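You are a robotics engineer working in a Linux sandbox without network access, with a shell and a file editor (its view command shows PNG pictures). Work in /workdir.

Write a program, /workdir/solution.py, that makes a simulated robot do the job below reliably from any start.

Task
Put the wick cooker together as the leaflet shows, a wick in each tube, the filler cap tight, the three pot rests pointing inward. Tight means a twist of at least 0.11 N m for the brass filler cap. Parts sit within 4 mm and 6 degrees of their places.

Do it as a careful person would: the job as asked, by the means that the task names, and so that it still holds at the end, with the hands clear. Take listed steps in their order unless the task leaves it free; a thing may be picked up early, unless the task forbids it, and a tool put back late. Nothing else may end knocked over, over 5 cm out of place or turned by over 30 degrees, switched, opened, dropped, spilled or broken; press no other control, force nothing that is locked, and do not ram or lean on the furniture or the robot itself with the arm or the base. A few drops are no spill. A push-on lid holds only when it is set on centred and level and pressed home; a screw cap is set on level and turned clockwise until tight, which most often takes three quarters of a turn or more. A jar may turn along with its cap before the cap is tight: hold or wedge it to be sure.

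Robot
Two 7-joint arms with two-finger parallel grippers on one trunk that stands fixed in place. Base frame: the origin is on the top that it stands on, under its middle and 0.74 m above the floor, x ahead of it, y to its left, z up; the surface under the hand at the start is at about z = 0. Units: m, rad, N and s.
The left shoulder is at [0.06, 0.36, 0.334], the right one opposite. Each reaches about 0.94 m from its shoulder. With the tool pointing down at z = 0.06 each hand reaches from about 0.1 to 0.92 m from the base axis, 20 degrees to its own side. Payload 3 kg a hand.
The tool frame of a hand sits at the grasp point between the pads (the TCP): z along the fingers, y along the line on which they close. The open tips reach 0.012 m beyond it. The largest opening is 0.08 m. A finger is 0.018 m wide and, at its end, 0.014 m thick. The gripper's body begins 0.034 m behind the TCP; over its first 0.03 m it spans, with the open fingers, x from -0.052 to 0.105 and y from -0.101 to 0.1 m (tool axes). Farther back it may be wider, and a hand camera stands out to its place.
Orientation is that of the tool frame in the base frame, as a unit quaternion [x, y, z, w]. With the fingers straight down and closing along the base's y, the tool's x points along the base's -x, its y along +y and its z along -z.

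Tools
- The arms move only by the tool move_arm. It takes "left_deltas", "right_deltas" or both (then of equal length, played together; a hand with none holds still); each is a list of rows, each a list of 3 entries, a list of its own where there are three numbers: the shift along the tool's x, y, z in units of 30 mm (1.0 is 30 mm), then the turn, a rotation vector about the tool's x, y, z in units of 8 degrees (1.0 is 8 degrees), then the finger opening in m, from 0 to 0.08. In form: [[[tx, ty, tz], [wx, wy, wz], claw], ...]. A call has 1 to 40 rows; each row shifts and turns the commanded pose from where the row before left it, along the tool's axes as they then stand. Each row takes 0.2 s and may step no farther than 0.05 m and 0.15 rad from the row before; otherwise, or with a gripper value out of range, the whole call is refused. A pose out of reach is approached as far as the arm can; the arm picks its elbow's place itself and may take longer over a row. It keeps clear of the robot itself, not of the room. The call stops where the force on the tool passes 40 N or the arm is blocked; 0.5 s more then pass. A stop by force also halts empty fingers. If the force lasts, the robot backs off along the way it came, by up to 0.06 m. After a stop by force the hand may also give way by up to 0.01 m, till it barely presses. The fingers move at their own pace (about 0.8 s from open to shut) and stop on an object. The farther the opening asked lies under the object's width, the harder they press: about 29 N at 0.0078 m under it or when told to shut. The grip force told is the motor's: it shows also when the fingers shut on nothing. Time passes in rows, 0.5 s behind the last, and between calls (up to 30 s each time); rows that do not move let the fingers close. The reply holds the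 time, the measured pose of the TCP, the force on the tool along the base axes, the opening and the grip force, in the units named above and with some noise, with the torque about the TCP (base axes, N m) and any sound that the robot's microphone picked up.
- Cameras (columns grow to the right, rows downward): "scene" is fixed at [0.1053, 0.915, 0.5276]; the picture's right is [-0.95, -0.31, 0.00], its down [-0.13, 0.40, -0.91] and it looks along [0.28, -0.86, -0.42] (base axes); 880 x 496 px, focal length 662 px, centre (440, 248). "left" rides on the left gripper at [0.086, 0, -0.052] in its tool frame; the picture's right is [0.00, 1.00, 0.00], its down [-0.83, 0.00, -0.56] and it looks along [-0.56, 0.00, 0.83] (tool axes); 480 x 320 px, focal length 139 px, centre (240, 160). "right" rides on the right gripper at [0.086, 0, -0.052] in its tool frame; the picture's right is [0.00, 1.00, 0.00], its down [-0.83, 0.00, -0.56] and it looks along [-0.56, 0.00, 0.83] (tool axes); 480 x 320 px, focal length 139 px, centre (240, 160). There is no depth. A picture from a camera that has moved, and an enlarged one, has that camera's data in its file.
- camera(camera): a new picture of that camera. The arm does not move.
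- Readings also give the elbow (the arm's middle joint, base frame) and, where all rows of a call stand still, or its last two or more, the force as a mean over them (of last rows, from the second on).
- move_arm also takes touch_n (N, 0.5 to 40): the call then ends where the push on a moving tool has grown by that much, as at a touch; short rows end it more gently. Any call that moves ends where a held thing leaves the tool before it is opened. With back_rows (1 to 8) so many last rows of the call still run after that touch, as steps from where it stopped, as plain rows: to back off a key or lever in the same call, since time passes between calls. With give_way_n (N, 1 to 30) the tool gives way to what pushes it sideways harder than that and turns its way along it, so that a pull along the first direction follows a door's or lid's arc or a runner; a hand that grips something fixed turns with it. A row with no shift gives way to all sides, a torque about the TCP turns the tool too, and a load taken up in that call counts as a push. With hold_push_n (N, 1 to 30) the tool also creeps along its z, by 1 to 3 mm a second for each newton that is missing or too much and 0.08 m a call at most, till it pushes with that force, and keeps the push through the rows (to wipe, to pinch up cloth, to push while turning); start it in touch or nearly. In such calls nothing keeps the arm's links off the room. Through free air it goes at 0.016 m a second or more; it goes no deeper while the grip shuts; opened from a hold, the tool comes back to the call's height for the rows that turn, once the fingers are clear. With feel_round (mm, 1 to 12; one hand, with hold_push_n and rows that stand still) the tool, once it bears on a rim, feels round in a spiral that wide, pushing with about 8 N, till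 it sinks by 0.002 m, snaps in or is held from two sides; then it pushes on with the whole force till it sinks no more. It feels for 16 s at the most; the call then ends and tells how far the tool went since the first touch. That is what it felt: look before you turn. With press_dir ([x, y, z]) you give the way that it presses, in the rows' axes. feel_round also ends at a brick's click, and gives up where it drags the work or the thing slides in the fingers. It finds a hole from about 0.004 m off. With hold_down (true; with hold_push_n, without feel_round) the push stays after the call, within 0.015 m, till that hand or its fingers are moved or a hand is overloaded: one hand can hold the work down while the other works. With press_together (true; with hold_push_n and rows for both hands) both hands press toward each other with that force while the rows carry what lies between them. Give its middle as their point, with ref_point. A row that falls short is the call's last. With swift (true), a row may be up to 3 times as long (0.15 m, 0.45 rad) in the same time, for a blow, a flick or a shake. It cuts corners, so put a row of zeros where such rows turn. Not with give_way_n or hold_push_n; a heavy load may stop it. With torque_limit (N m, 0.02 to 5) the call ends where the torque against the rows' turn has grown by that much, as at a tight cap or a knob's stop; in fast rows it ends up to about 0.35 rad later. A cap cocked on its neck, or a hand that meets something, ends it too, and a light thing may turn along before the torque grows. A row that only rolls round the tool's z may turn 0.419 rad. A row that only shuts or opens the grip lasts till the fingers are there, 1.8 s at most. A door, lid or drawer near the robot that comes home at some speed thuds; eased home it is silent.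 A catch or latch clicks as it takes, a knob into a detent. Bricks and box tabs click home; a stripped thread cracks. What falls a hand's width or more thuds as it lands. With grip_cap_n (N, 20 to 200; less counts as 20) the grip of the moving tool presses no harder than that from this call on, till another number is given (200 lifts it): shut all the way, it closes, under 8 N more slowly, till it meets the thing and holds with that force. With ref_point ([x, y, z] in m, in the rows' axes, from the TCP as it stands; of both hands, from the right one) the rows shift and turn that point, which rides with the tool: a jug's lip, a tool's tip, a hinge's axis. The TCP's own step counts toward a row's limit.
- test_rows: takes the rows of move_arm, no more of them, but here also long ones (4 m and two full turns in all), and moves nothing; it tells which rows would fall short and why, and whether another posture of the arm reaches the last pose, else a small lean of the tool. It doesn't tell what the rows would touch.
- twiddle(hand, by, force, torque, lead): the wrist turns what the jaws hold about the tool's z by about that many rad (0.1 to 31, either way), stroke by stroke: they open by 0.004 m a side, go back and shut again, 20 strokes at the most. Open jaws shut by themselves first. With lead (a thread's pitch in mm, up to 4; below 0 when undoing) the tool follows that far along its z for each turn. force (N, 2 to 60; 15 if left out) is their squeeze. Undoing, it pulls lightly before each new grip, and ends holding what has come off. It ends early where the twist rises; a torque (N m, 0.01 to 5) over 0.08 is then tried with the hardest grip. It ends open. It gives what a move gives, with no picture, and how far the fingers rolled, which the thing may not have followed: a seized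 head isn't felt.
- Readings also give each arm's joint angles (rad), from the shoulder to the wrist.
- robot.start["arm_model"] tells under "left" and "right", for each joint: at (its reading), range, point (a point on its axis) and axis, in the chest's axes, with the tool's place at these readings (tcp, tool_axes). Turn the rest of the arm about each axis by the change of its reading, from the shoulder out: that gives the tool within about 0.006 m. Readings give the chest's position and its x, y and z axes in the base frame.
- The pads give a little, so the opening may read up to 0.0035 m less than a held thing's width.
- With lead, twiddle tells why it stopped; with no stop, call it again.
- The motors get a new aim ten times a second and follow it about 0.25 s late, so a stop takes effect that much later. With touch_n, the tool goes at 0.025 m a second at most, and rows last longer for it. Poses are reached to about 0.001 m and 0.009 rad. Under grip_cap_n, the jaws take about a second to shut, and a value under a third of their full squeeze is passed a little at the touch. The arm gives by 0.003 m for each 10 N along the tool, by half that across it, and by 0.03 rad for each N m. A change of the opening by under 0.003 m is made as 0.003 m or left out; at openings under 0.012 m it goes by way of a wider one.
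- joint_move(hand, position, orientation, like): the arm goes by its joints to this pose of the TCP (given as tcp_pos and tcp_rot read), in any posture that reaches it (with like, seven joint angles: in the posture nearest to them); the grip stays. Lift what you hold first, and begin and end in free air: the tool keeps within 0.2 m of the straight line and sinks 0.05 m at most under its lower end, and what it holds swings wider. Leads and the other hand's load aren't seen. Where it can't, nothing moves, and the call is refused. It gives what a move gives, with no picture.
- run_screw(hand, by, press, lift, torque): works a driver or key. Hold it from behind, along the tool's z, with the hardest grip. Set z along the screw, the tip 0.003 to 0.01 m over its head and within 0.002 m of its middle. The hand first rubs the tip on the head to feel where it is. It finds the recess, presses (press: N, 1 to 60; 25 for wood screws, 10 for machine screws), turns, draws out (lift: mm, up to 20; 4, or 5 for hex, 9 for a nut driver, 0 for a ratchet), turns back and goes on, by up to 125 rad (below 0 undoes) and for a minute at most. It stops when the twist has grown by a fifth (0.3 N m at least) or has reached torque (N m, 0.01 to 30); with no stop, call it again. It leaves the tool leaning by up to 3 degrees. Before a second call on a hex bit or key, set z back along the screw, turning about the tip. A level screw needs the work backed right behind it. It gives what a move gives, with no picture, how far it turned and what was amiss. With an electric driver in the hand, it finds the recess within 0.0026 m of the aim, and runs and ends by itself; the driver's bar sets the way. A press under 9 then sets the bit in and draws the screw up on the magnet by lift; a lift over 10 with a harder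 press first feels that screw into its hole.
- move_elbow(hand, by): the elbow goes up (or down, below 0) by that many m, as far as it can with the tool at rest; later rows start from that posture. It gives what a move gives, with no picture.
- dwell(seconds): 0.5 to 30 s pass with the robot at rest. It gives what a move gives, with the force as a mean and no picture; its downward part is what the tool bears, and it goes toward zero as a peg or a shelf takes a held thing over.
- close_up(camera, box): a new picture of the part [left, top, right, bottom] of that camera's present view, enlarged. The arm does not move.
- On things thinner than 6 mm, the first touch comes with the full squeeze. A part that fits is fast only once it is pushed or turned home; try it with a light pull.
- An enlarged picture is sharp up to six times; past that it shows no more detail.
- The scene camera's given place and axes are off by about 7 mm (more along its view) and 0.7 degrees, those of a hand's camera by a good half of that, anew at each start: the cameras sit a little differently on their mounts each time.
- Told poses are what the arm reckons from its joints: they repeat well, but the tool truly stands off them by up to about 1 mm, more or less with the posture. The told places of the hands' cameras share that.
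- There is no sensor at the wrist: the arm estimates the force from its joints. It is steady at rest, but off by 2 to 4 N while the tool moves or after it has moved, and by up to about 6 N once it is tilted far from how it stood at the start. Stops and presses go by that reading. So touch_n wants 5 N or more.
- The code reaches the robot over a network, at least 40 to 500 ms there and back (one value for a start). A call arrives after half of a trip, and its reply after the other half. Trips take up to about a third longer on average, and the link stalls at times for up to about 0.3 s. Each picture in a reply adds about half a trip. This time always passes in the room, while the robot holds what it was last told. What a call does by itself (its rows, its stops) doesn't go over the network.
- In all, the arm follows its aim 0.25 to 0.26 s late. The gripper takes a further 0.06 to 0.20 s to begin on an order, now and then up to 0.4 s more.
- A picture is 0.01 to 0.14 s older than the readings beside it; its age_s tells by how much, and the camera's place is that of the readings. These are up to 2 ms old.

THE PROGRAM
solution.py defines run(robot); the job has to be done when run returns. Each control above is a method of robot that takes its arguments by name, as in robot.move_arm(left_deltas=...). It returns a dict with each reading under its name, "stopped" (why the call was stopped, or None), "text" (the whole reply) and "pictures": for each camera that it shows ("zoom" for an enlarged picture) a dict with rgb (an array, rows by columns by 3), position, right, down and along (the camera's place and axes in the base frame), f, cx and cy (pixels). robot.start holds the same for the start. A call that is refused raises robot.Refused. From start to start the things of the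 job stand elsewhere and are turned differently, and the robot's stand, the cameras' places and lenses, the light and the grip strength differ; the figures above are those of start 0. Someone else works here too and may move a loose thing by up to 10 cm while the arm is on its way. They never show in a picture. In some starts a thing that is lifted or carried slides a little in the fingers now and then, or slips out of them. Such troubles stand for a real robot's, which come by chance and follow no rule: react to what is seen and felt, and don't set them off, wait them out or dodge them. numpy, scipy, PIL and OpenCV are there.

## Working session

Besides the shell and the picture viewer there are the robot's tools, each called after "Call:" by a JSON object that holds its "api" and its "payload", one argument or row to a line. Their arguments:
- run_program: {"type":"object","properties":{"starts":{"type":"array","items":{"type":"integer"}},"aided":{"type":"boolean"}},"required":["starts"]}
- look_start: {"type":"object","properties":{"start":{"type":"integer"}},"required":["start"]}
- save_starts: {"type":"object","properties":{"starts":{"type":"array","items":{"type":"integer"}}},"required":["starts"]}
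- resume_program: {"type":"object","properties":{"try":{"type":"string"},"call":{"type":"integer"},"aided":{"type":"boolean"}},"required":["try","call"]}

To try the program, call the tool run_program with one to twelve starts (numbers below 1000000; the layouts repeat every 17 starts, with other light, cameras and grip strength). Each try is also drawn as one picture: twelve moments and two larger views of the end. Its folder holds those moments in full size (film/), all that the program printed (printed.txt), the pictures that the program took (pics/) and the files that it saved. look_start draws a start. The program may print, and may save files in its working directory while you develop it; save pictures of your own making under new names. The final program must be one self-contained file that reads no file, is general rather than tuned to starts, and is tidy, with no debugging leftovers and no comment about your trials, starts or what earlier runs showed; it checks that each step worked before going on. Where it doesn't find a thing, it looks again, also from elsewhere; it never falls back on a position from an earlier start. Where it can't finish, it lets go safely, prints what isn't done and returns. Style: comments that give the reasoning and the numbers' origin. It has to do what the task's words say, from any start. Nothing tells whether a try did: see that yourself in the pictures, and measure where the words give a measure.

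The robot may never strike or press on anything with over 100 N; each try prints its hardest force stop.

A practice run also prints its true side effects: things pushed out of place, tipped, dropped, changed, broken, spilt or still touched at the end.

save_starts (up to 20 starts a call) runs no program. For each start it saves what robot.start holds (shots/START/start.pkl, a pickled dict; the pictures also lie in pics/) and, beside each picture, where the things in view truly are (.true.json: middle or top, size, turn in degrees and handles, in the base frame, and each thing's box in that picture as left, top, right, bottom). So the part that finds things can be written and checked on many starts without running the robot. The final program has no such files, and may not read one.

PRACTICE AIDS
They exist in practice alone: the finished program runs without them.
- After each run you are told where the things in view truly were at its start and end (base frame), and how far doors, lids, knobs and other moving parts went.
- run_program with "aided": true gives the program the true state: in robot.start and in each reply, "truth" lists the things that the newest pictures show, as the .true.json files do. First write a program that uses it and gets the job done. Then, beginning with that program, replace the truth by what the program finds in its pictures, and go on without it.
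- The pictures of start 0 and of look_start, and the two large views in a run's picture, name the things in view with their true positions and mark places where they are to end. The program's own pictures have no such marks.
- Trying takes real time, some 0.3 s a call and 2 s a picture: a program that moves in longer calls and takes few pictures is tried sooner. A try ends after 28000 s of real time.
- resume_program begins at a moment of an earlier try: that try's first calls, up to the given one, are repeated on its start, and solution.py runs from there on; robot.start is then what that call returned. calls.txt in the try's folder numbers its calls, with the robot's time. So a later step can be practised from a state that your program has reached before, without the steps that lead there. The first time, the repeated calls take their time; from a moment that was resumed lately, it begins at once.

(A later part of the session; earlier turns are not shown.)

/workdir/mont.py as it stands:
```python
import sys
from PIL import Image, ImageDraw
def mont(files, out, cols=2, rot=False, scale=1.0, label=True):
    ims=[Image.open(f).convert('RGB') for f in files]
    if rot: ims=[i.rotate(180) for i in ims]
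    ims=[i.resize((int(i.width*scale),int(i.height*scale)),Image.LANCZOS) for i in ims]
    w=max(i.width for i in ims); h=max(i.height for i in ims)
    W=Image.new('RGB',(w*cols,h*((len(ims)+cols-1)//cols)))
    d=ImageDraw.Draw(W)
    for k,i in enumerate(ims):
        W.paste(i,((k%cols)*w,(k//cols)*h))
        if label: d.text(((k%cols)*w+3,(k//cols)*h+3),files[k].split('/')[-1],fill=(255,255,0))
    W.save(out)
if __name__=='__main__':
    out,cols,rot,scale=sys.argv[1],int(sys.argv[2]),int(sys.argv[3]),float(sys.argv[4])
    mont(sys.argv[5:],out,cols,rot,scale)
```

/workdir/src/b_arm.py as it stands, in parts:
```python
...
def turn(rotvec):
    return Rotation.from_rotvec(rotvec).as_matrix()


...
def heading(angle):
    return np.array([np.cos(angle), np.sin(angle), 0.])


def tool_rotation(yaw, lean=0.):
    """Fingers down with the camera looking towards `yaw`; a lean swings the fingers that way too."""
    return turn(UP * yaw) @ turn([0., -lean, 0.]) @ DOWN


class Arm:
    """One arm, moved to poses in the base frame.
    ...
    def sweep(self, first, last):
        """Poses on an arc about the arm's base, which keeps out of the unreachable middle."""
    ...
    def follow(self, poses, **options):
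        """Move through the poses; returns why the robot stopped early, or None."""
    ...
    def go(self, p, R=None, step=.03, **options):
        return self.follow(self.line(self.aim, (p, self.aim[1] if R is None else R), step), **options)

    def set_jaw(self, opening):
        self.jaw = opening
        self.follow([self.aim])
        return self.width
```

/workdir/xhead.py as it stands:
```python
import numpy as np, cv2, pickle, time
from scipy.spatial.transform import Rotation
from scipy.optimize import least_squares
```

```bash
cd /workdir; cat $(ls -d runs/* | tail -1)/printed.txt | cut -c1-200
```

```text
 [0.2774 0.0697 0.085 ] F [-0.2 -0.4  1.2] T [-0.23 -0.25  0.08] w 0.0403 yaw 7.79 err [0. 0. 0.] [0. 0. 0.]
(np.float64(0.28192659183107294), np.float64(-1.769163944421102), array([ 0.13584341, -0.21016014,  0.61410363]), array([ 0.23669057, -0.01092165,  0.29099974])) [ 1.073  0.284  0.026  2.464 -0.037  0
air [0.2773 0.0697 0.085 ] F [-0.7 -0.5  1.6] T [-0.14 -0.33  0.03] w 0.0403 yaw 6.76 err [-0.1  0.   0. ] [-0.01 -0.    0.12]
air [0.2773 0.0697 0.0849] F [-0.2 -0.7  1.5] T [-0.02 -0.21  0.06] w 0.0403 yaw 5.84 err [-0.1  0.  -0.1] [-0.02 -0.01  0.34]
air [0.2773 0.0697 0.0849] F [ 0.  -0.7  1.2] T [-0.12 -0.1   0.04] w 0.0403 yaw 4.81 err [-0.1  0.  -0.1] [-0.02 -0.01  0.46]
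air [0.2774 0.0696 0.0848] F [-0.2 -0.8  1.6] T [-0.01 -0.1   0.11] w 0.0403 yaw 3.55 err [ 0.  -0.1 -0.2] [-0.03 -0.02  0.34]
air [0.2774 0.0696 0.0848] F [-0.3 -0.7  1.3] T [ 0.07 -0.16  0.1 ] w 0.0403 yaw 2.52 err [ 0.  -0.1 -0.2] [-0.04 -0.02  0.45]
air [0.2774 0.0696 0.0847] F [-0.2 -0.6  2. ] T [ 0.05 -0.12  0.02] w 0.0403 yaw 1.14 err [ 0.  -0.1 -0.3] [-0.04 -0.02  0.23]
air [0.2774 0.0696 0.0847] F [ 0.3 -1.2  1.7] T [ 0.06 -0.1   0.07] w 0.0403 yaw 0.11 err [ 0.  -0.1 -0.3] [-0.05 -0.03  0.34]
air [0.2774 0.0696 0.0846] F [ 0.7 -2.   1.2] T [-0.04  0.05  0.01] w 0.0403 yaw -1.26 err [ 0.  -0.1 -0.4] [-0.05 -0.03  0.11]
grip [0.2774 0.0697 0.0846] F [ 0.9 -1.2  1.2] T [0.   0.07 0.07] w 0.0263 yaw -1.26 err [ 0.   0.  -0.4] [-0.05 -0.03  0.11]
tw [0.2774 0.0697 0.0846] F [ 1.2 -1.8  1.3] T [0.   0.06 0.15] w 0.0263 yaw -1.49 err [ 0.   0.  -0.4] [-0.17 -0.03  0.45]
   TRUE {'name': 'green fuel tank', 'centre': [0.365, 0.069, 0.062], 'yaw': -90.0, 'tilt': 0, 'foot_top_z': [0.008, 0.116]}
   TRUE {'name': 'brass filler cap', 'centre': [0.278, 0.07, 0.074], 'yaw': 57.0, 'tilt': 0, 'foot_top_z': [0.066, 0.082]}
tw [0.2774 0.0697 0.0846] F [ 1.2 -2.   1.2] T [0.03 0.05 0.18] w 0.0263 yaw -1.95 err [ 0.   0.  -0.4] [-0.18  0.08  0.57]
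tw [0.2774 0.0697 0.0847] F [ 0.6 -1.7  1.1] T [0.13 0.   0.18] w 0.0263 yaw -2.64 err [ 0.   0.  -0.3] [-0.18 -0.03  0.45]
tw [0.2774 0.0698 0.0847] F [ 1.  -1.6  1.1] T [ 0.14 -0.01  0.21] w 0.0263 yaw -2.75 err [ 0.   0.1 -0.3] [-0.19 -0.04  0.91]
   TRUE {'name': 'green fuel tank', 'centre': [0.365, 0.069, 0.062], 'yaw': -90.0, 'tilt': 0, 'foot_top_z': [0.008, 0.116]}
   TRUE {'name': 'brass filler cap', 'centre': [0.278, 0.07, 0.074], 'yaw': 57.0, 'tilt': 0, 'foot_top_z': [0.066, 0.082]}
tw [0.2773 0.0698 0.0847] F [ 1.1 -1.7  1. ] T [0.02 0.   0.34] w 0.0263 yaw -3.67 err [-0.1  0.1 -0.3] [-0.3  -0.03  0.57]
tw [0.2772 0.0698 0.0846] F [ 0.7 -2.   1.7] T [-0.05  0.03  0.29] w 0.0263 yaw -4.36 err [-0.2  0.1 -0.4] [0.05 0.18 0.45]
tw [0.2772 0.0698 0.0846] F [ 1.2 -1.5  1.2] T [-0.09  0.01  0.35] w 0.0263 yaw -4.70 err [-0.2  0.1 -0.4] [0.04 0.07 0.68]
   TRUE {'name': 'green fuel tank', 'centre': [0.365, 0.069, 0.062], 'yaw': -90.0, 'tilt': 0, 'foot_top_z': [0.008, 0.116]}
   TRUE {'name': 'brass filler cap', 'centre': [0.278, 0.07, 0.074], 'yaw': 57.0, 'tilt': 0, 'foot_top_z': [0.066, 0.082]}
tw [0.2771 0.0698 0.0846] F [ 0.6 -0.8  1.3] T [ 0.02 -0.06  0.38] w 0.0263 yaw -5.39 err [-0.3  0.1 -0.4] [-0.08  0.07  0.57]
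tw [0.2771 0.0698 0.0847] F [ 0.6 -1.   1.5] T [ 0.03 -0.08  0.38] w 0.0263 yaw -6.19 err [-0.3  0.1 -0.3] [-0.09 -0.04  0.34]
tw [0.2771 0.0699 0.0847] F [ 0.6 -1.1  1.4] T [ 0.03 -0.08  0.32] w 0.0263 yaw -6.43 err [-0.3  0.2 -0.3] [-0.09  0.07  0.68]
   TRUE {'name': 'green fuel tank', 'centre': [0.365, 0.069, 0.062], 'yaw': -90.0, 'tilt': 0, 'foot_top_z': [0.008, 0.116]}
   TRUE {'name': 'brass filler cap', 'centre': [0.278, 0.07, 0.074], 'yaw': 57.0, 'tilt': 0, 'foot_top_z': [0.066, 0.082]}
tw [0.2771 0.0699 0.0847] F [ 0.8 -1.1  1.4] T [ 0.   -0.12  0.27] w 0.0263 yaw -7.00 err [-0.3  0.2 -0.3] [-0.2   0.07  0.68]
tw [0.277  0.0699 0.0847] F [ 0.7 -0.8  1.4] T [-0.15 -0.12  0.24] w 0.0263 yaw -7.68 err [-0.4  0.2 -0.3] [-0.21  0.07  0.56]
tw [0.2772 0.0699 0.0847] F [-2.2 -1.9  1.5] T [-0.09 -0.07  0.26] w 0.0263 yaw -8.38 err [-0.2  0.2 -0.3] [-0.32  0.08  0.44]
   TRUE {'name': 'green fuel tank', 'centre': [0.365, 0.069, 0.062], 'yaw': -90.0, 'tilt': 0, 'foot_top_z': [0.008, 0.116]}
   TRUE {'name': 'brass filler cap', 'centre': [0.278, 0.07, 0.074], 'yaw': 57.0, 'tilt': 0, 'foot_top_z': [0.066, 0.082]}
tw [0.2772 0.0699 0.0847] F [ 0.5 -0.6  1.2] T [-0.17 -0.02  0.09] w 0.0263 yaw -8.72 err [-0.2  0.2 -0.3] [-0.09  0.18  0.67]
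   TRUE {'name': 'green fuel tank', 'centre': [0.365, 0.069, 0.062], 'yaw': -91.0, 'tilt': 0, 'foot_top_z': [0.008, 0.116]}
   TRUE {'name': 'brass filler cap', 'centre': [0.278, 0.07, 0.074], 'yaw': 57.0, 'tilt': 0, 'foot_top_z': [0.066, 0.082]}
open [0.2772 0.0702 0.0852] F [ 0.6 -1.   2. ] T [-0.04 -0.23 -0.02] w 0.04 yaw -9.29 err [-0.2  0.5  0.2] [-0.2   0.19  0.1 ]
   TRUE {'name': 'green fuel tank', 'centre': [0.365, 0.069, 0.062], 'yaw': -91.0, 'tilt': 0, 'foot_top_z': [0.008, 0.116]}
   TRUE {'name': 'brass filler cap', 'centre': [0.278, 0.07, 0.074], 'yaw': 57.0, 'tilt': 0, 'foot_top_z': [0.066, 0.082]}
sweep [ 0.3771 -0.0916  0.2299] F [-0.2 -0.3  0.1] T [-0.02  0.06 -0.04] w 0.04 yaw 1.84 err [ 0.5  0.3 -0.1] [ 0.12  0.   -0.04]
(np.float64(0.4312883867724562), np.float64(-1.4087758353647777)) [ 0.904 -0.227 -0.215  2.599 -0.017  0.808  0.675]
 down [ 0.3766 -0.0917  0.1494] F [0.  0.2 2.1] T [-0.12 -0.06  0.1 ] w 0.04 yaw 1.84 err [ 0.1  0.3 -0.4] [ 0.    0.   -0.03]
    settle [0.1 0.5 0.7] [ 0.05  0.   -0.06]
    settle [ 0.6 -0.7  0.2] [ 0.05  0.   -0.06]
    settle [-0.5 -0.  -0.2] [ 0.05  0.   -0.06]
    on [-0.2  0.2 -5.3]
sweep [0.4094 0.0432 0.2302] F [-0.5 -0.2  1.2] T [-0.07 -0.22  0.1 ] w 0.04 yaw 62.52 err [-0.1  0.4  0.1] [-0.02  0.05  0.16]
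(np.float64(0.7403543438734529), np.float64(-0.555205311359356)) [ 1.052  0.099 -0.197  2.225  0.019  0.841 -0.248]
 down [0.4096 0.0431 0.1498] F [ 0.2 -0.7  2.1] T [0.22 0.06 0.06] w 0.04 yaw 62.42 err [ 0.   0.3 -0.1] [-0.09 -0.01  0.04]
    settle [-0.   0.2  0.2] [ 0.02 -0.03  0.12]
    settle [-0.2  0.1 -0.3] [-0.13  0.01  0.12]
    settle [ 0.1 -0.4 -0.2] [-0.13  0.01  0.12]
    on [ 0.4 -0.6 -4.8]
sweep [ 0.3982 -0.1994  0.2299] F [-0.8  2.1  1.1] T [-0.4  -0.09 -0.02] w 0.04 yaw 3.91 err [ 0.2 -0.3 -0.1] [ 0.27 -0.03  0.02]
(np.float64(0.32789319070072587), np.float64(-1.1164873794589312)) [ 0.784 -0.356 -0.365  2.7   -0.119  0.852  0.459]
 down [ 0.3975 -0.1994  0.1496] F [0.6 0.5 2.3] T [-0.15 -0.18  0.17] w 0.04 yaw 4.02 err [-0.3 -0.3 -0.3] [ 0.11 -0.03  0.1 ]
    settle [ 0.5  0.8 -0.2] [-0.17 -0.18  0.17]
    settle [-0.1 -0.2  0. ] [-0.17 -0.18  0.17]
    settle [ 0.1 -0.2  0. ] [-0.17 -0.18  0.17]
    on [-0.2  0.2 -4.4]
sweep [0.3212 0.1458 0.2291] F [0.5 0.  0.8] T [ 0.   -0.17  0.11] w 0.04 yaw 34.33 err [ 0.1  0.4 -0.6] [ 0.03  0.04 -0.02]
(np.float64(0.9633256630319932), np.float64(-1.2072436597366958)) [ 1.162  0.26  -0.096  1.976  0.119  1.065  0.403]
 down [0.321  0.1455 0.1495] F [-0.3 -0.4  2.6] T [ 0.01 -0.17  0.15] w 0.04 yaw 34.33 err [-0.1  0.2 -0.3] [ 0.02  0.03 -0.01]
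    settle [ 0.1  0.3 -0.3] [ 0.05  0.06 -0.03]
    settle [ 0.2 -0.3 -0.1] [ 0.05  0.06 -0.03]
    settle [-0.3  0.2  0.2] [ 0.05  0.06 -0.03]
    on [-0.4  0.4 -4.8]
sweep [ 0.3034 -0.1502  0.2297] F [-0.4  1.5  2.7] T [0.02 0.03 0.18] w 0.04 yaw 74.20 err [ 0.   0.1 -0.2] [0.05 0.04 0.02]
(np.float64(0.1908244399973138), np.float64(-0.2765865283685045)) [ 0.958 -0.517 -0.239  2.836 -0.22   0.92  -0.396]
 down [ 0.3029 -0.1512  0.1501] F [-1.8  0.1  1.7] T [-0.11 -0.22  0.19] w 0.04 yaw 74.05 err [-0.3 -0.6  0.1] [-0.02  0.08 -0.1 ]
    settle [ 0.1  0.3 -0.2] [-0.    0.14 -0.13]
    settle [0.1 0.4 0.3] [-0.    0.14 -0.13]
    settle [ 0.4 -0.8 -0.1] [-0.    0.14 -0.13]
    on [ 0.2 -0.7 -5.2]
sweep [0.345  0.1989 0.2285] F [0.  0.  0.4] T [-0.03 -0.28  0.02] w 0.04 yaw 78.54 err [-0.7  0.  -1. ] [-0.19 -0.   -0.01]
(np.float64(0.9735879465144978), np.float64(-0.5385253936097483)) [ 1.194  0.4   -0.098  1.775  0.007  1.075 -0.274]
 down [0.3452 0.1988 0.1498] F [0.1 0.  2.9] T [-0.02  0.05  0.05] w 0.04 yaw 78.54 err [-0.6 -0.1 -0.1] [-0.13 -0.   -0.01]
    settle [-0.3  0.   0.3] [-0.27 -0.01 -0.02]
    settle [ 0.4 -0.5 -0.5] [-0.27 -0.01 -0.02]
    settle [-0.   0.2 -0.3] [-0.27 -0.01 -0.02]
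    on [-0.   0.4 -5.4]
```

```bash
cd /workdir
cat xhead.py src/b_arm.py > solution.py; cat >> solution.py <<'EOF'

def st(a,tag=''):
    print(tag, a.p.round(4), 'F',a.force,'w',a.width)
def tr(robot,cam,names):
    r=robot.camera(camera=cam)
    for t in r['truth']:
        if any(n in t['name'] for n in names) and t['centre'][2]>.08: print('   TRUE',t['name'],t['centre'],t['yaw'],t['tilt'],t['foot_top_z'])
def pp(robot,a,name,p,R,q,Q,op,high,hover,low,rel=None):
    p=np.array(p); q=np.array(q)
    a.jaw=op
    print(name, a.follow(a.sweep(a.aim,(np.r_[p[:2],high],R))))
    print(a.go(p+[0,0,.025])); print(a.go(p,step=.005,touch_n=7)); a.set_jaw(0); st(a,'grip')
    a.go(p+[0,0,.04],step=.01); a.go(np.r_[p[:2],high]); st(a,'lifted')
    a.follow(a.sweep(a.aim,(np.r_[q[:2],high],Q))); tr(robot,a.side,[name])
    robot.close_up(camera=a.side,box=[120,100,360,260])
    a.go(np.r_[q[:2],hover],step=.015)
    print(a.go(np.r_[q[:2],low],step=.004,touch_n=7)); st(a,'placed'); tr(robot,a.side,[name])
    a.set_jaw(rel or op); st(a,'open'); tr(robot,a.side,[name])
    a.go(a.aim[0]+[0,0,.02],step=.005);a.go(np.r_[q[:2],high]); tr(robot,a.side,[name])
def run(robot):
    a=Arm(robot,'right'); l=Arm(robot,'left'); r_=np.radians
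    l.follow(l.sweep(l.aim,(np.array([.42,.45,.35]),tool_rotation(0))))
    C=np.array([.3618,.0687,0])
    pp(robot,a,'wick',[.3018,-.1013,.066],tool_rotation(r_(45)),C+.038*heading(r_(30)),tool_rotation(r_(60)),.022,.22,.18,.12)
    pp(robot,a,'wick',[.2518,-.1973,.066],tool_rotation(r_(30),-r_(25)),C+.038*heading(r_(-90)),tool_rotation(r_(60),-r_(25)),.022,.22,.18,.12)
    a.follow(a.sweep(a.aim,(np.array([.42,-.38,.35]),tool_rotation(0))))
    C=np.array([.3622,.0691,0])
    pp(robot,l,'narrow',[.3112,.405,.084],tool_rotation(r_(0),-r_(15)),C,tool_rotation(r_(-90),-r_(15)),.076,.24,.20,.14,.066)
    pp(robot,l,'wide',[.2812,.272-.048,.088],tool_rotation(r_(0)),C+[0,-.048,0],tool_rotation(r_(0)),.02,.27,.25,.14,.008)
    pp(robot,l,'shield',[.4322,.279-.065,.102],tool_rotation(r_(0)),C+[0,-.065,0],tool_rotation(r_(0)),.02,.28,.265,.14,.008)
    l.follow(l.sweep(l.aim,(np.array([.42,.45,.35]),tool_rotation(0))))
    C=np.array([.3618,.0687,0])
    pp(robot,a,'spreader',[.2569,-.2571,.034],tool_rotation(r_(28),-r_(25)),C,tool_rotation(r_(60),-r_(25)),.03,.24,.195,.16)
    pp(robot,a,'rest',[.4500,-.0965,.128],tool_rotation(0)@turn([0,0,0]),C+[.0815,0,0],turn([0,r_(1.3),0])@tool_rotation(0),.025,.33,.22,.17)
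    robot.close_up(camera='scene',box=[380,180,560,340])
EOF
```

```text
(no output)
```

Call:
{"api": "run_program", "payload": {
  "starts": [0],
  "aided": true
}}

```text
start 0: the program ran to its end; ended at 230 s after 123 calls; force stops 1, the hardest at 43 N; side effects: none; picture: runs/009_start0/film.png
truly, at the start (base frame, m): green fuel tank middle [0.362, 0.068, 0.062], turned -90.0 degrees; cotton wick middle [0.252, -0.102, 0.041], turned -90.0 degrees; cotton wick middle [0.252, -0.15, 0.041], turned -90.0 degrees; cotton wick middle [0.252, -0.198, 0.041], turned -90.0 degrees; cotton wick middle [0.302, -0.102, 0.041], turned -90.0 degrees; cotton wick middle [0.302, -0.15, 0.041], turned -90.0 degrees; cotton wick middle [0.302, -0.198, 0.041], turned -90.0 degrees; narrow burner sleeve middle [0.311, 0.404, 0.051], turned -13.0 degrees; wide burner sleeve middle [0.281, 0.271, 0.051], turned 110.0 degrees; wind shield middle [0.432, 0.278, 0.054], turned -90.0 degrees; flame spreader middle [0.257, -0.258, 0.021], turned -87.0 degrees; iron pot rest middle [0.438, -0.097, 0.072], turned 0.0 degrees; iron pot rest middle [0.438, -0.147, 0.072], turned 0.0 degrees; iron pot rest middle [0.439, -0.197, 0.072], turned 0.0 degrees; brass filler cap middle [0.443, -0.26, 0.016], turned 75.0 degrees; leaflet middle [0.627, 0.105, 0.133], turned -90.0 degrees
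truly, at the end (base frame, m): green fuel tank middle [0.362, 0.068, 0.062], turned -90.0 degrees; cotton wick middle [0.252, -0.102, 0.041], turned -90.0 degrees; cotton wick middle [0.252, -0.15, 0.041], turned -90.0 degrees; cotton wick middle [0.362, 0.031, 0.106], turned -61.0 degrees; cotton wick middle [0.395, 0.088, 0.106], turned -75.0 degrees; cotton wick middle [0.302, -0.15, 0.041], turned -90.0 degrees; cotton wick middle [0.302, -0.198, 0.041], turned -90.0 degrees; narrow burner sleeve middle [0.521, -0.102, 0.051], turned -172.0 degrees; wide burner sleeve middle [0.362, 0.068, 0.116], turned 110.0 degrees; wind shield middle [0.362, 0.069, 0.109], turned -91.0 degrees; flame spreader middle [0.279, -0.237, 0.021], turned -87.0 degrees; iron pot rest middle [0.438, -0.098, 0.071], turned 0.0 degrees; iron pot rest middle [0.438, -0.147, 0.072], turned 0.0 degrees; iron pot rest middle [0.438, -0.197, 0.072], turned 0.0 degrees; brass filler cap middle [0.443, -0.26, 0.016], turned 75.0 degrees; leaflet middle [0.628, 0.105, 0.133], turned -90.0 degrees
492] F [ 0.7 -1.  -0.3] w 0.0573
   TRUE narrow burner sleeve [0.363, 0.069, 0.116] -103.0 0 [0.073, 0.158]
open [0.3628 0.0687 0.1491] F [ 0.8 -0.8 -0.6] w 0.0662
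   TRUE narrow burner sleeve [0.363, 0.069, 0.116] -103.0 0 [0.073, 0.158]
   TRUE narrow burner sleeve [0.363, 0.069, 0.116] -103.0 0 [0.073, 0.158]
wide None
None
None
grip [0.2809 0.2239 0.0884] F [-0.8  0.2  0.3] w 0.003
lifted [0.2808 0.2247 0.2702] F [-0.4 -0.3 -2.8] w 0.003
   TRUE wide burner sleeve [0.361, 0.068, 0.232] 110.0 0 [0.189, 0.275]
stopped in row 28 (left hand): the force on the tool changed by as much as was asked; the commanded pose now lies on the row's line, as far along as the tool got
placed [0.3616 0.0205 0.153 ] F [ 1.8  0.7 -0.8] w 0.003
   TRUE wide burner sleeve [0.362, 0.069, 0.116] 110.0 0 [0.073, 0.158]
open [0.3616 0.0205 0.153 ] F [ 2.1  0.8 -1.4] w 0.0078
   TRUE wide burner sleeve [0.362, 0.069, 0.116] 110.0 0 [0.073, 0.158]
   TRUE wide burner sleeve [0.362, 0.069, 0.116] 110.0 0 [0.073, 0.158]
shield None
None
None
grip [0.4324 0.2141 0.1012] F [ 0.  -1.4 -0.6] w 0.003
lifted [0.4321 0.2145 0.2801] F [-0.1 -0.2 -2.2] w 0.003
   TRUE wind shield [0.363, 0.069, 0.232] -91.0 1 [0.185, 0.279]
stopped in row 28 (left hand): the force on the tool changed by as much as was asked; the commanded pose now lies on the row's line, as far along as the tool got
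placed [0.363  0.0043 0.1702] F [-0.5  0.6 -1. ] w 0.003
   TRUE wind shield [0.363, 0.069, 0.122] -91.0 1 [0.075, 0.17]
open [0.3631 0.0043 0.1703] F [ 0.2  0.4 -0.8] w 0.0078
   TRUE wind shield [0.362, 0.069, 0.109] -91.0 0 [0.063, 0.155]
   TRUE wind shield [0.362, 0.069, 0.109] -91.0 0 [0.063, 0.155]
spreader None
None
stopped in row 7 (right hand): the force on the tool changed by as much as was asked; the commanded pose now lies on the row's line, as far along as the tool got
grip [ 0.2576 -0.2571  0.0345] F [-2.  -0.3  1.9] w 0.0
lifted [ 0.2572 -0.2573  0.2399] F [ 0.8  1.4 -0.5] w 0.0
None
placed [0.3604 0.0693 0.1599] F [-0.7  0.1  2.3] w 0.0
open [0.3604 0.0691 0.1601] F [-0.9 -0.4  2.1] w 0.0226
rest None
fell short
stopped in row 2 (right hand): the force on the tool passed its limit at 43 N (the readings are from after the stop); the commanded pose is now the measured one
grip [ 0.4622 -0.0943  0.1697] F [-0.7 -1.1  0.1] w 0.0
lifted [ 0.45   -0.0966  0.3295] F [-0.8  0.4  1.2] w 0.0
None
placed [0.4425 0.0683 0.1695] F [-0.5 -0.2  3.4] w 0.0
open [0.4425 0.0683 0.1695] F [-0.5 -0.1  3.3] w 0.0252
```

```bash
cd /workdir; D=$(ls -d runs/* | tail -1); grep -v '^None' $D/printed.txt | cut -c1-130; python3 mont.py v/a.png 4 1 0.8 $D/pics/*zoom.png
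```

```text
wick None
grip [ 0.3018 -0.1016  0.0654] F [-0.1  0.9  2. ] w 0.0089
lifted [ 0.3017 -0.1011  0.2198] F [ 1.4  1.3 -0.6] w 0.0089
   TRUE cotton wick [0.395, 0.088, 0.196] -75.0 0 [0.163, 0.229]
stopped in row 16 (right hand): the force on the tool changed by as much as was asked; the commanded pose now lies on the row's li
placed [0.395  0.088  0.1301] F [-1.  -1.9  4.3] w 0.0089
   TRUE cotton wick [0.395, 0.088, 0.106] -75.0 0 [0.073, 0.139]
open [0.395 0.088 0.13 ] F [-0.8 -1.9  3.7] w 0.0218
   TRUE cotton wick [0.395, 0.088, 0.106] -75.0 0 [0.073, 0.139]
   TRUE cotton wick [0.395, 0.088, 0.106] -75.0 0 [0.073, 0.139]
wick None
grip [ 0.2522 -0.1976  0.0663] F [ 0.  -0.6  1.5] w 0.0089
lifted [ 0.2516 -0.1975  0.22  ] F [ 0.6 -0.1  0.5] w 0.0089
   TRUE cotton wick [0.363, 0.03, 0.195] -61.0 0 [0.162, 0.228]
   TRUE cotton wick [0.395, 0.088, 0.106] -75.0 0 [0.073, 0.139]
stopped in row 17 (right hand): the force on the tool changed by as much as was asked; the commanded pose now lies on the row's li
placed [0.3622 0.0308 0.1308] F [ 1.4 -1.3  3.2] w 0.0089
   TRUE cotton wick [0.362, 0.031, 0.106] -61.0 0 [0.073, 0.139]
   TRUE cotton wick [0.395, 0.088, 0.106] -75.0 0 [0.073, 0.139]
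open [0.3622 0.0308 0.1308] F [ 1.5 -1.3  2.6] w 0.0218
   TRUE cotton wick [0.362, 0.031, 0.106] -61.0 0 [0.073, 0.139]
   TRUE cotton wick [0.395, 0.088, 0.106] -75.0 0 [0.073, 0.139]
   TRUE cotton wick [0.362, 0.031, 0.106] -61.0 0 [0.073, 0.139]
   TRUE cotton wick [0.395, 0.088, 0.106] -75.0 0 [0.073, 0.139]
narrow None
grip [0.3112 0.4044 0.084 ] F [ 0.7 -0.3 -0.9] w 0.0573
lifted [0.3107 0.4042 0.2402] F [ 0.4 -0.6 -0.9] w 0.0573
   TRUE narrow burner sleeve [0.362, 0.069, 0.206] -102.0 0 [0.163, 0.248]
stopped in row 16 (left hand): the force on the tool changed by as much as was asked; the commanded pose now lies on the row's lin
placed [0.3628 0.0686 0.1492] F [ 0.7 -1.  -0.3] w 0.0573
   TRUE narrow burner sleeve [0.363, 0.069, 0.116] -103.0 0 [0.073, 0.158]
open [0.3628 0.0687 0.1491] F [ 0.8 -0.8 -0.6] w 0.0662
   TRUE narrow burner sleeve [0.363, 0.069, 0.116] -103.0 0 [0.073, 0.158]
   TRUE narrow burner sleeve [0.363, 0.069, 0.116] -103.0 0 [0.073, 0.158]
wide None
grip [0.2809 0.2239 0.0884] F [-0.8  0.2  0.3] w 0.003
lifted [0.2808 0.2247 0.2702] F [-0.4 -0.3 -2.8] w 0.003
   TRUE wide burner sleeve [0.361, 0.068, 0.232] 110.0 0 [0.189, 0.275]
stopped in row 28 (left hand): the force on the tool changed by as much as was asked; the commanded pose now lies on the row's lin
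placed [0.3616 0.0205 0.153 ] F [ 1.8  0.7 -0.8] w 0.003
   TRUE wide burner sleeve [0.362, 0.069, 0.116] 110.0 0 [0.073, 0.158]
open [0.3616 0.0205 0.153 ] F [ 2.1  0.8 -1.4] w 0.0078
   TRUE wide burner sleeve [0.362, 0.069, 0.116] 110.0 0 [0.073, 0.158]
   TRUE wide burner sleeve [0.362, 0.069, 0.116] 110.0 0 [0.073, 0.158]
shield None
grip [0.4324 0.2141 0.1012] F [ 0.  -1.4 -0.6] w 0.003
lifted [0.4321 0.2145 0.2801] F [-0.1 -0.2 -2.2] w 0.003
   TRUE wind shield [0.363, 0.069, 0.232] -91.0 1 [0.185, 0.279]
stopped in row 28 (left hand): the force on the tool changed by as much as was asked; the commanded pose now lies on the row's lin
placed [0.363  0.0043 0.1702] F [-0.5  0.6 -1. ] w 0.003
   TRUE wind shield [0.363, 0.069, 0.122] -91.0 1 [0.075, 0.17]
open [0.3631 0.0043 0.1703] F [ 0.2  0.4 -0.8] w 0.0078
   TRUE wind shield [0.362, 0.069, 0.109] -91.0 0 [0.063, 0.155]
   TRUE wind shield [0.362, 0.069, 0.109] -91.0 0 [0.063, 0.155]
spreader None
stopped in row 7 (right hand): the force on the tool changed by as much as was asked; the commanded pose now lies on the row's lin
grip [ 0.2576 -0.2571  0.0345] F [-2.  -0.3  1.9] w 0.0
lifted [ 0.2572 -0.2573  0.2399] F [ 0.8  1.4 -0.5] w 0.0
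placed [0.3604 0.0693 0.1599] F [-0.7  0.1  2.3] w 0.0
open [0.3604 0.0691 0.1601] F [-0.9 -0.4  2.1] w 0.0226
rest None
fell short
stopped in row 2 (right hand): the force on the tool passed its limit at 43 N (the readings are from after the stop); the commande
grip [ 0.4622 -0.0943  0.1697] F [-0.7 -1.1  0.1] w 0.0
lifted [ 0.45   -0.0966  0.3295] F [-0.8  0.4  1.2] w 0.0
placed [0.4425 0.0683 0.1695] F [-0.5 -0.2  3.4] w 0.0
open [0.4425 0.0683 0.1695] F [-0.5 -0.1  3.3] w 0.0252
```

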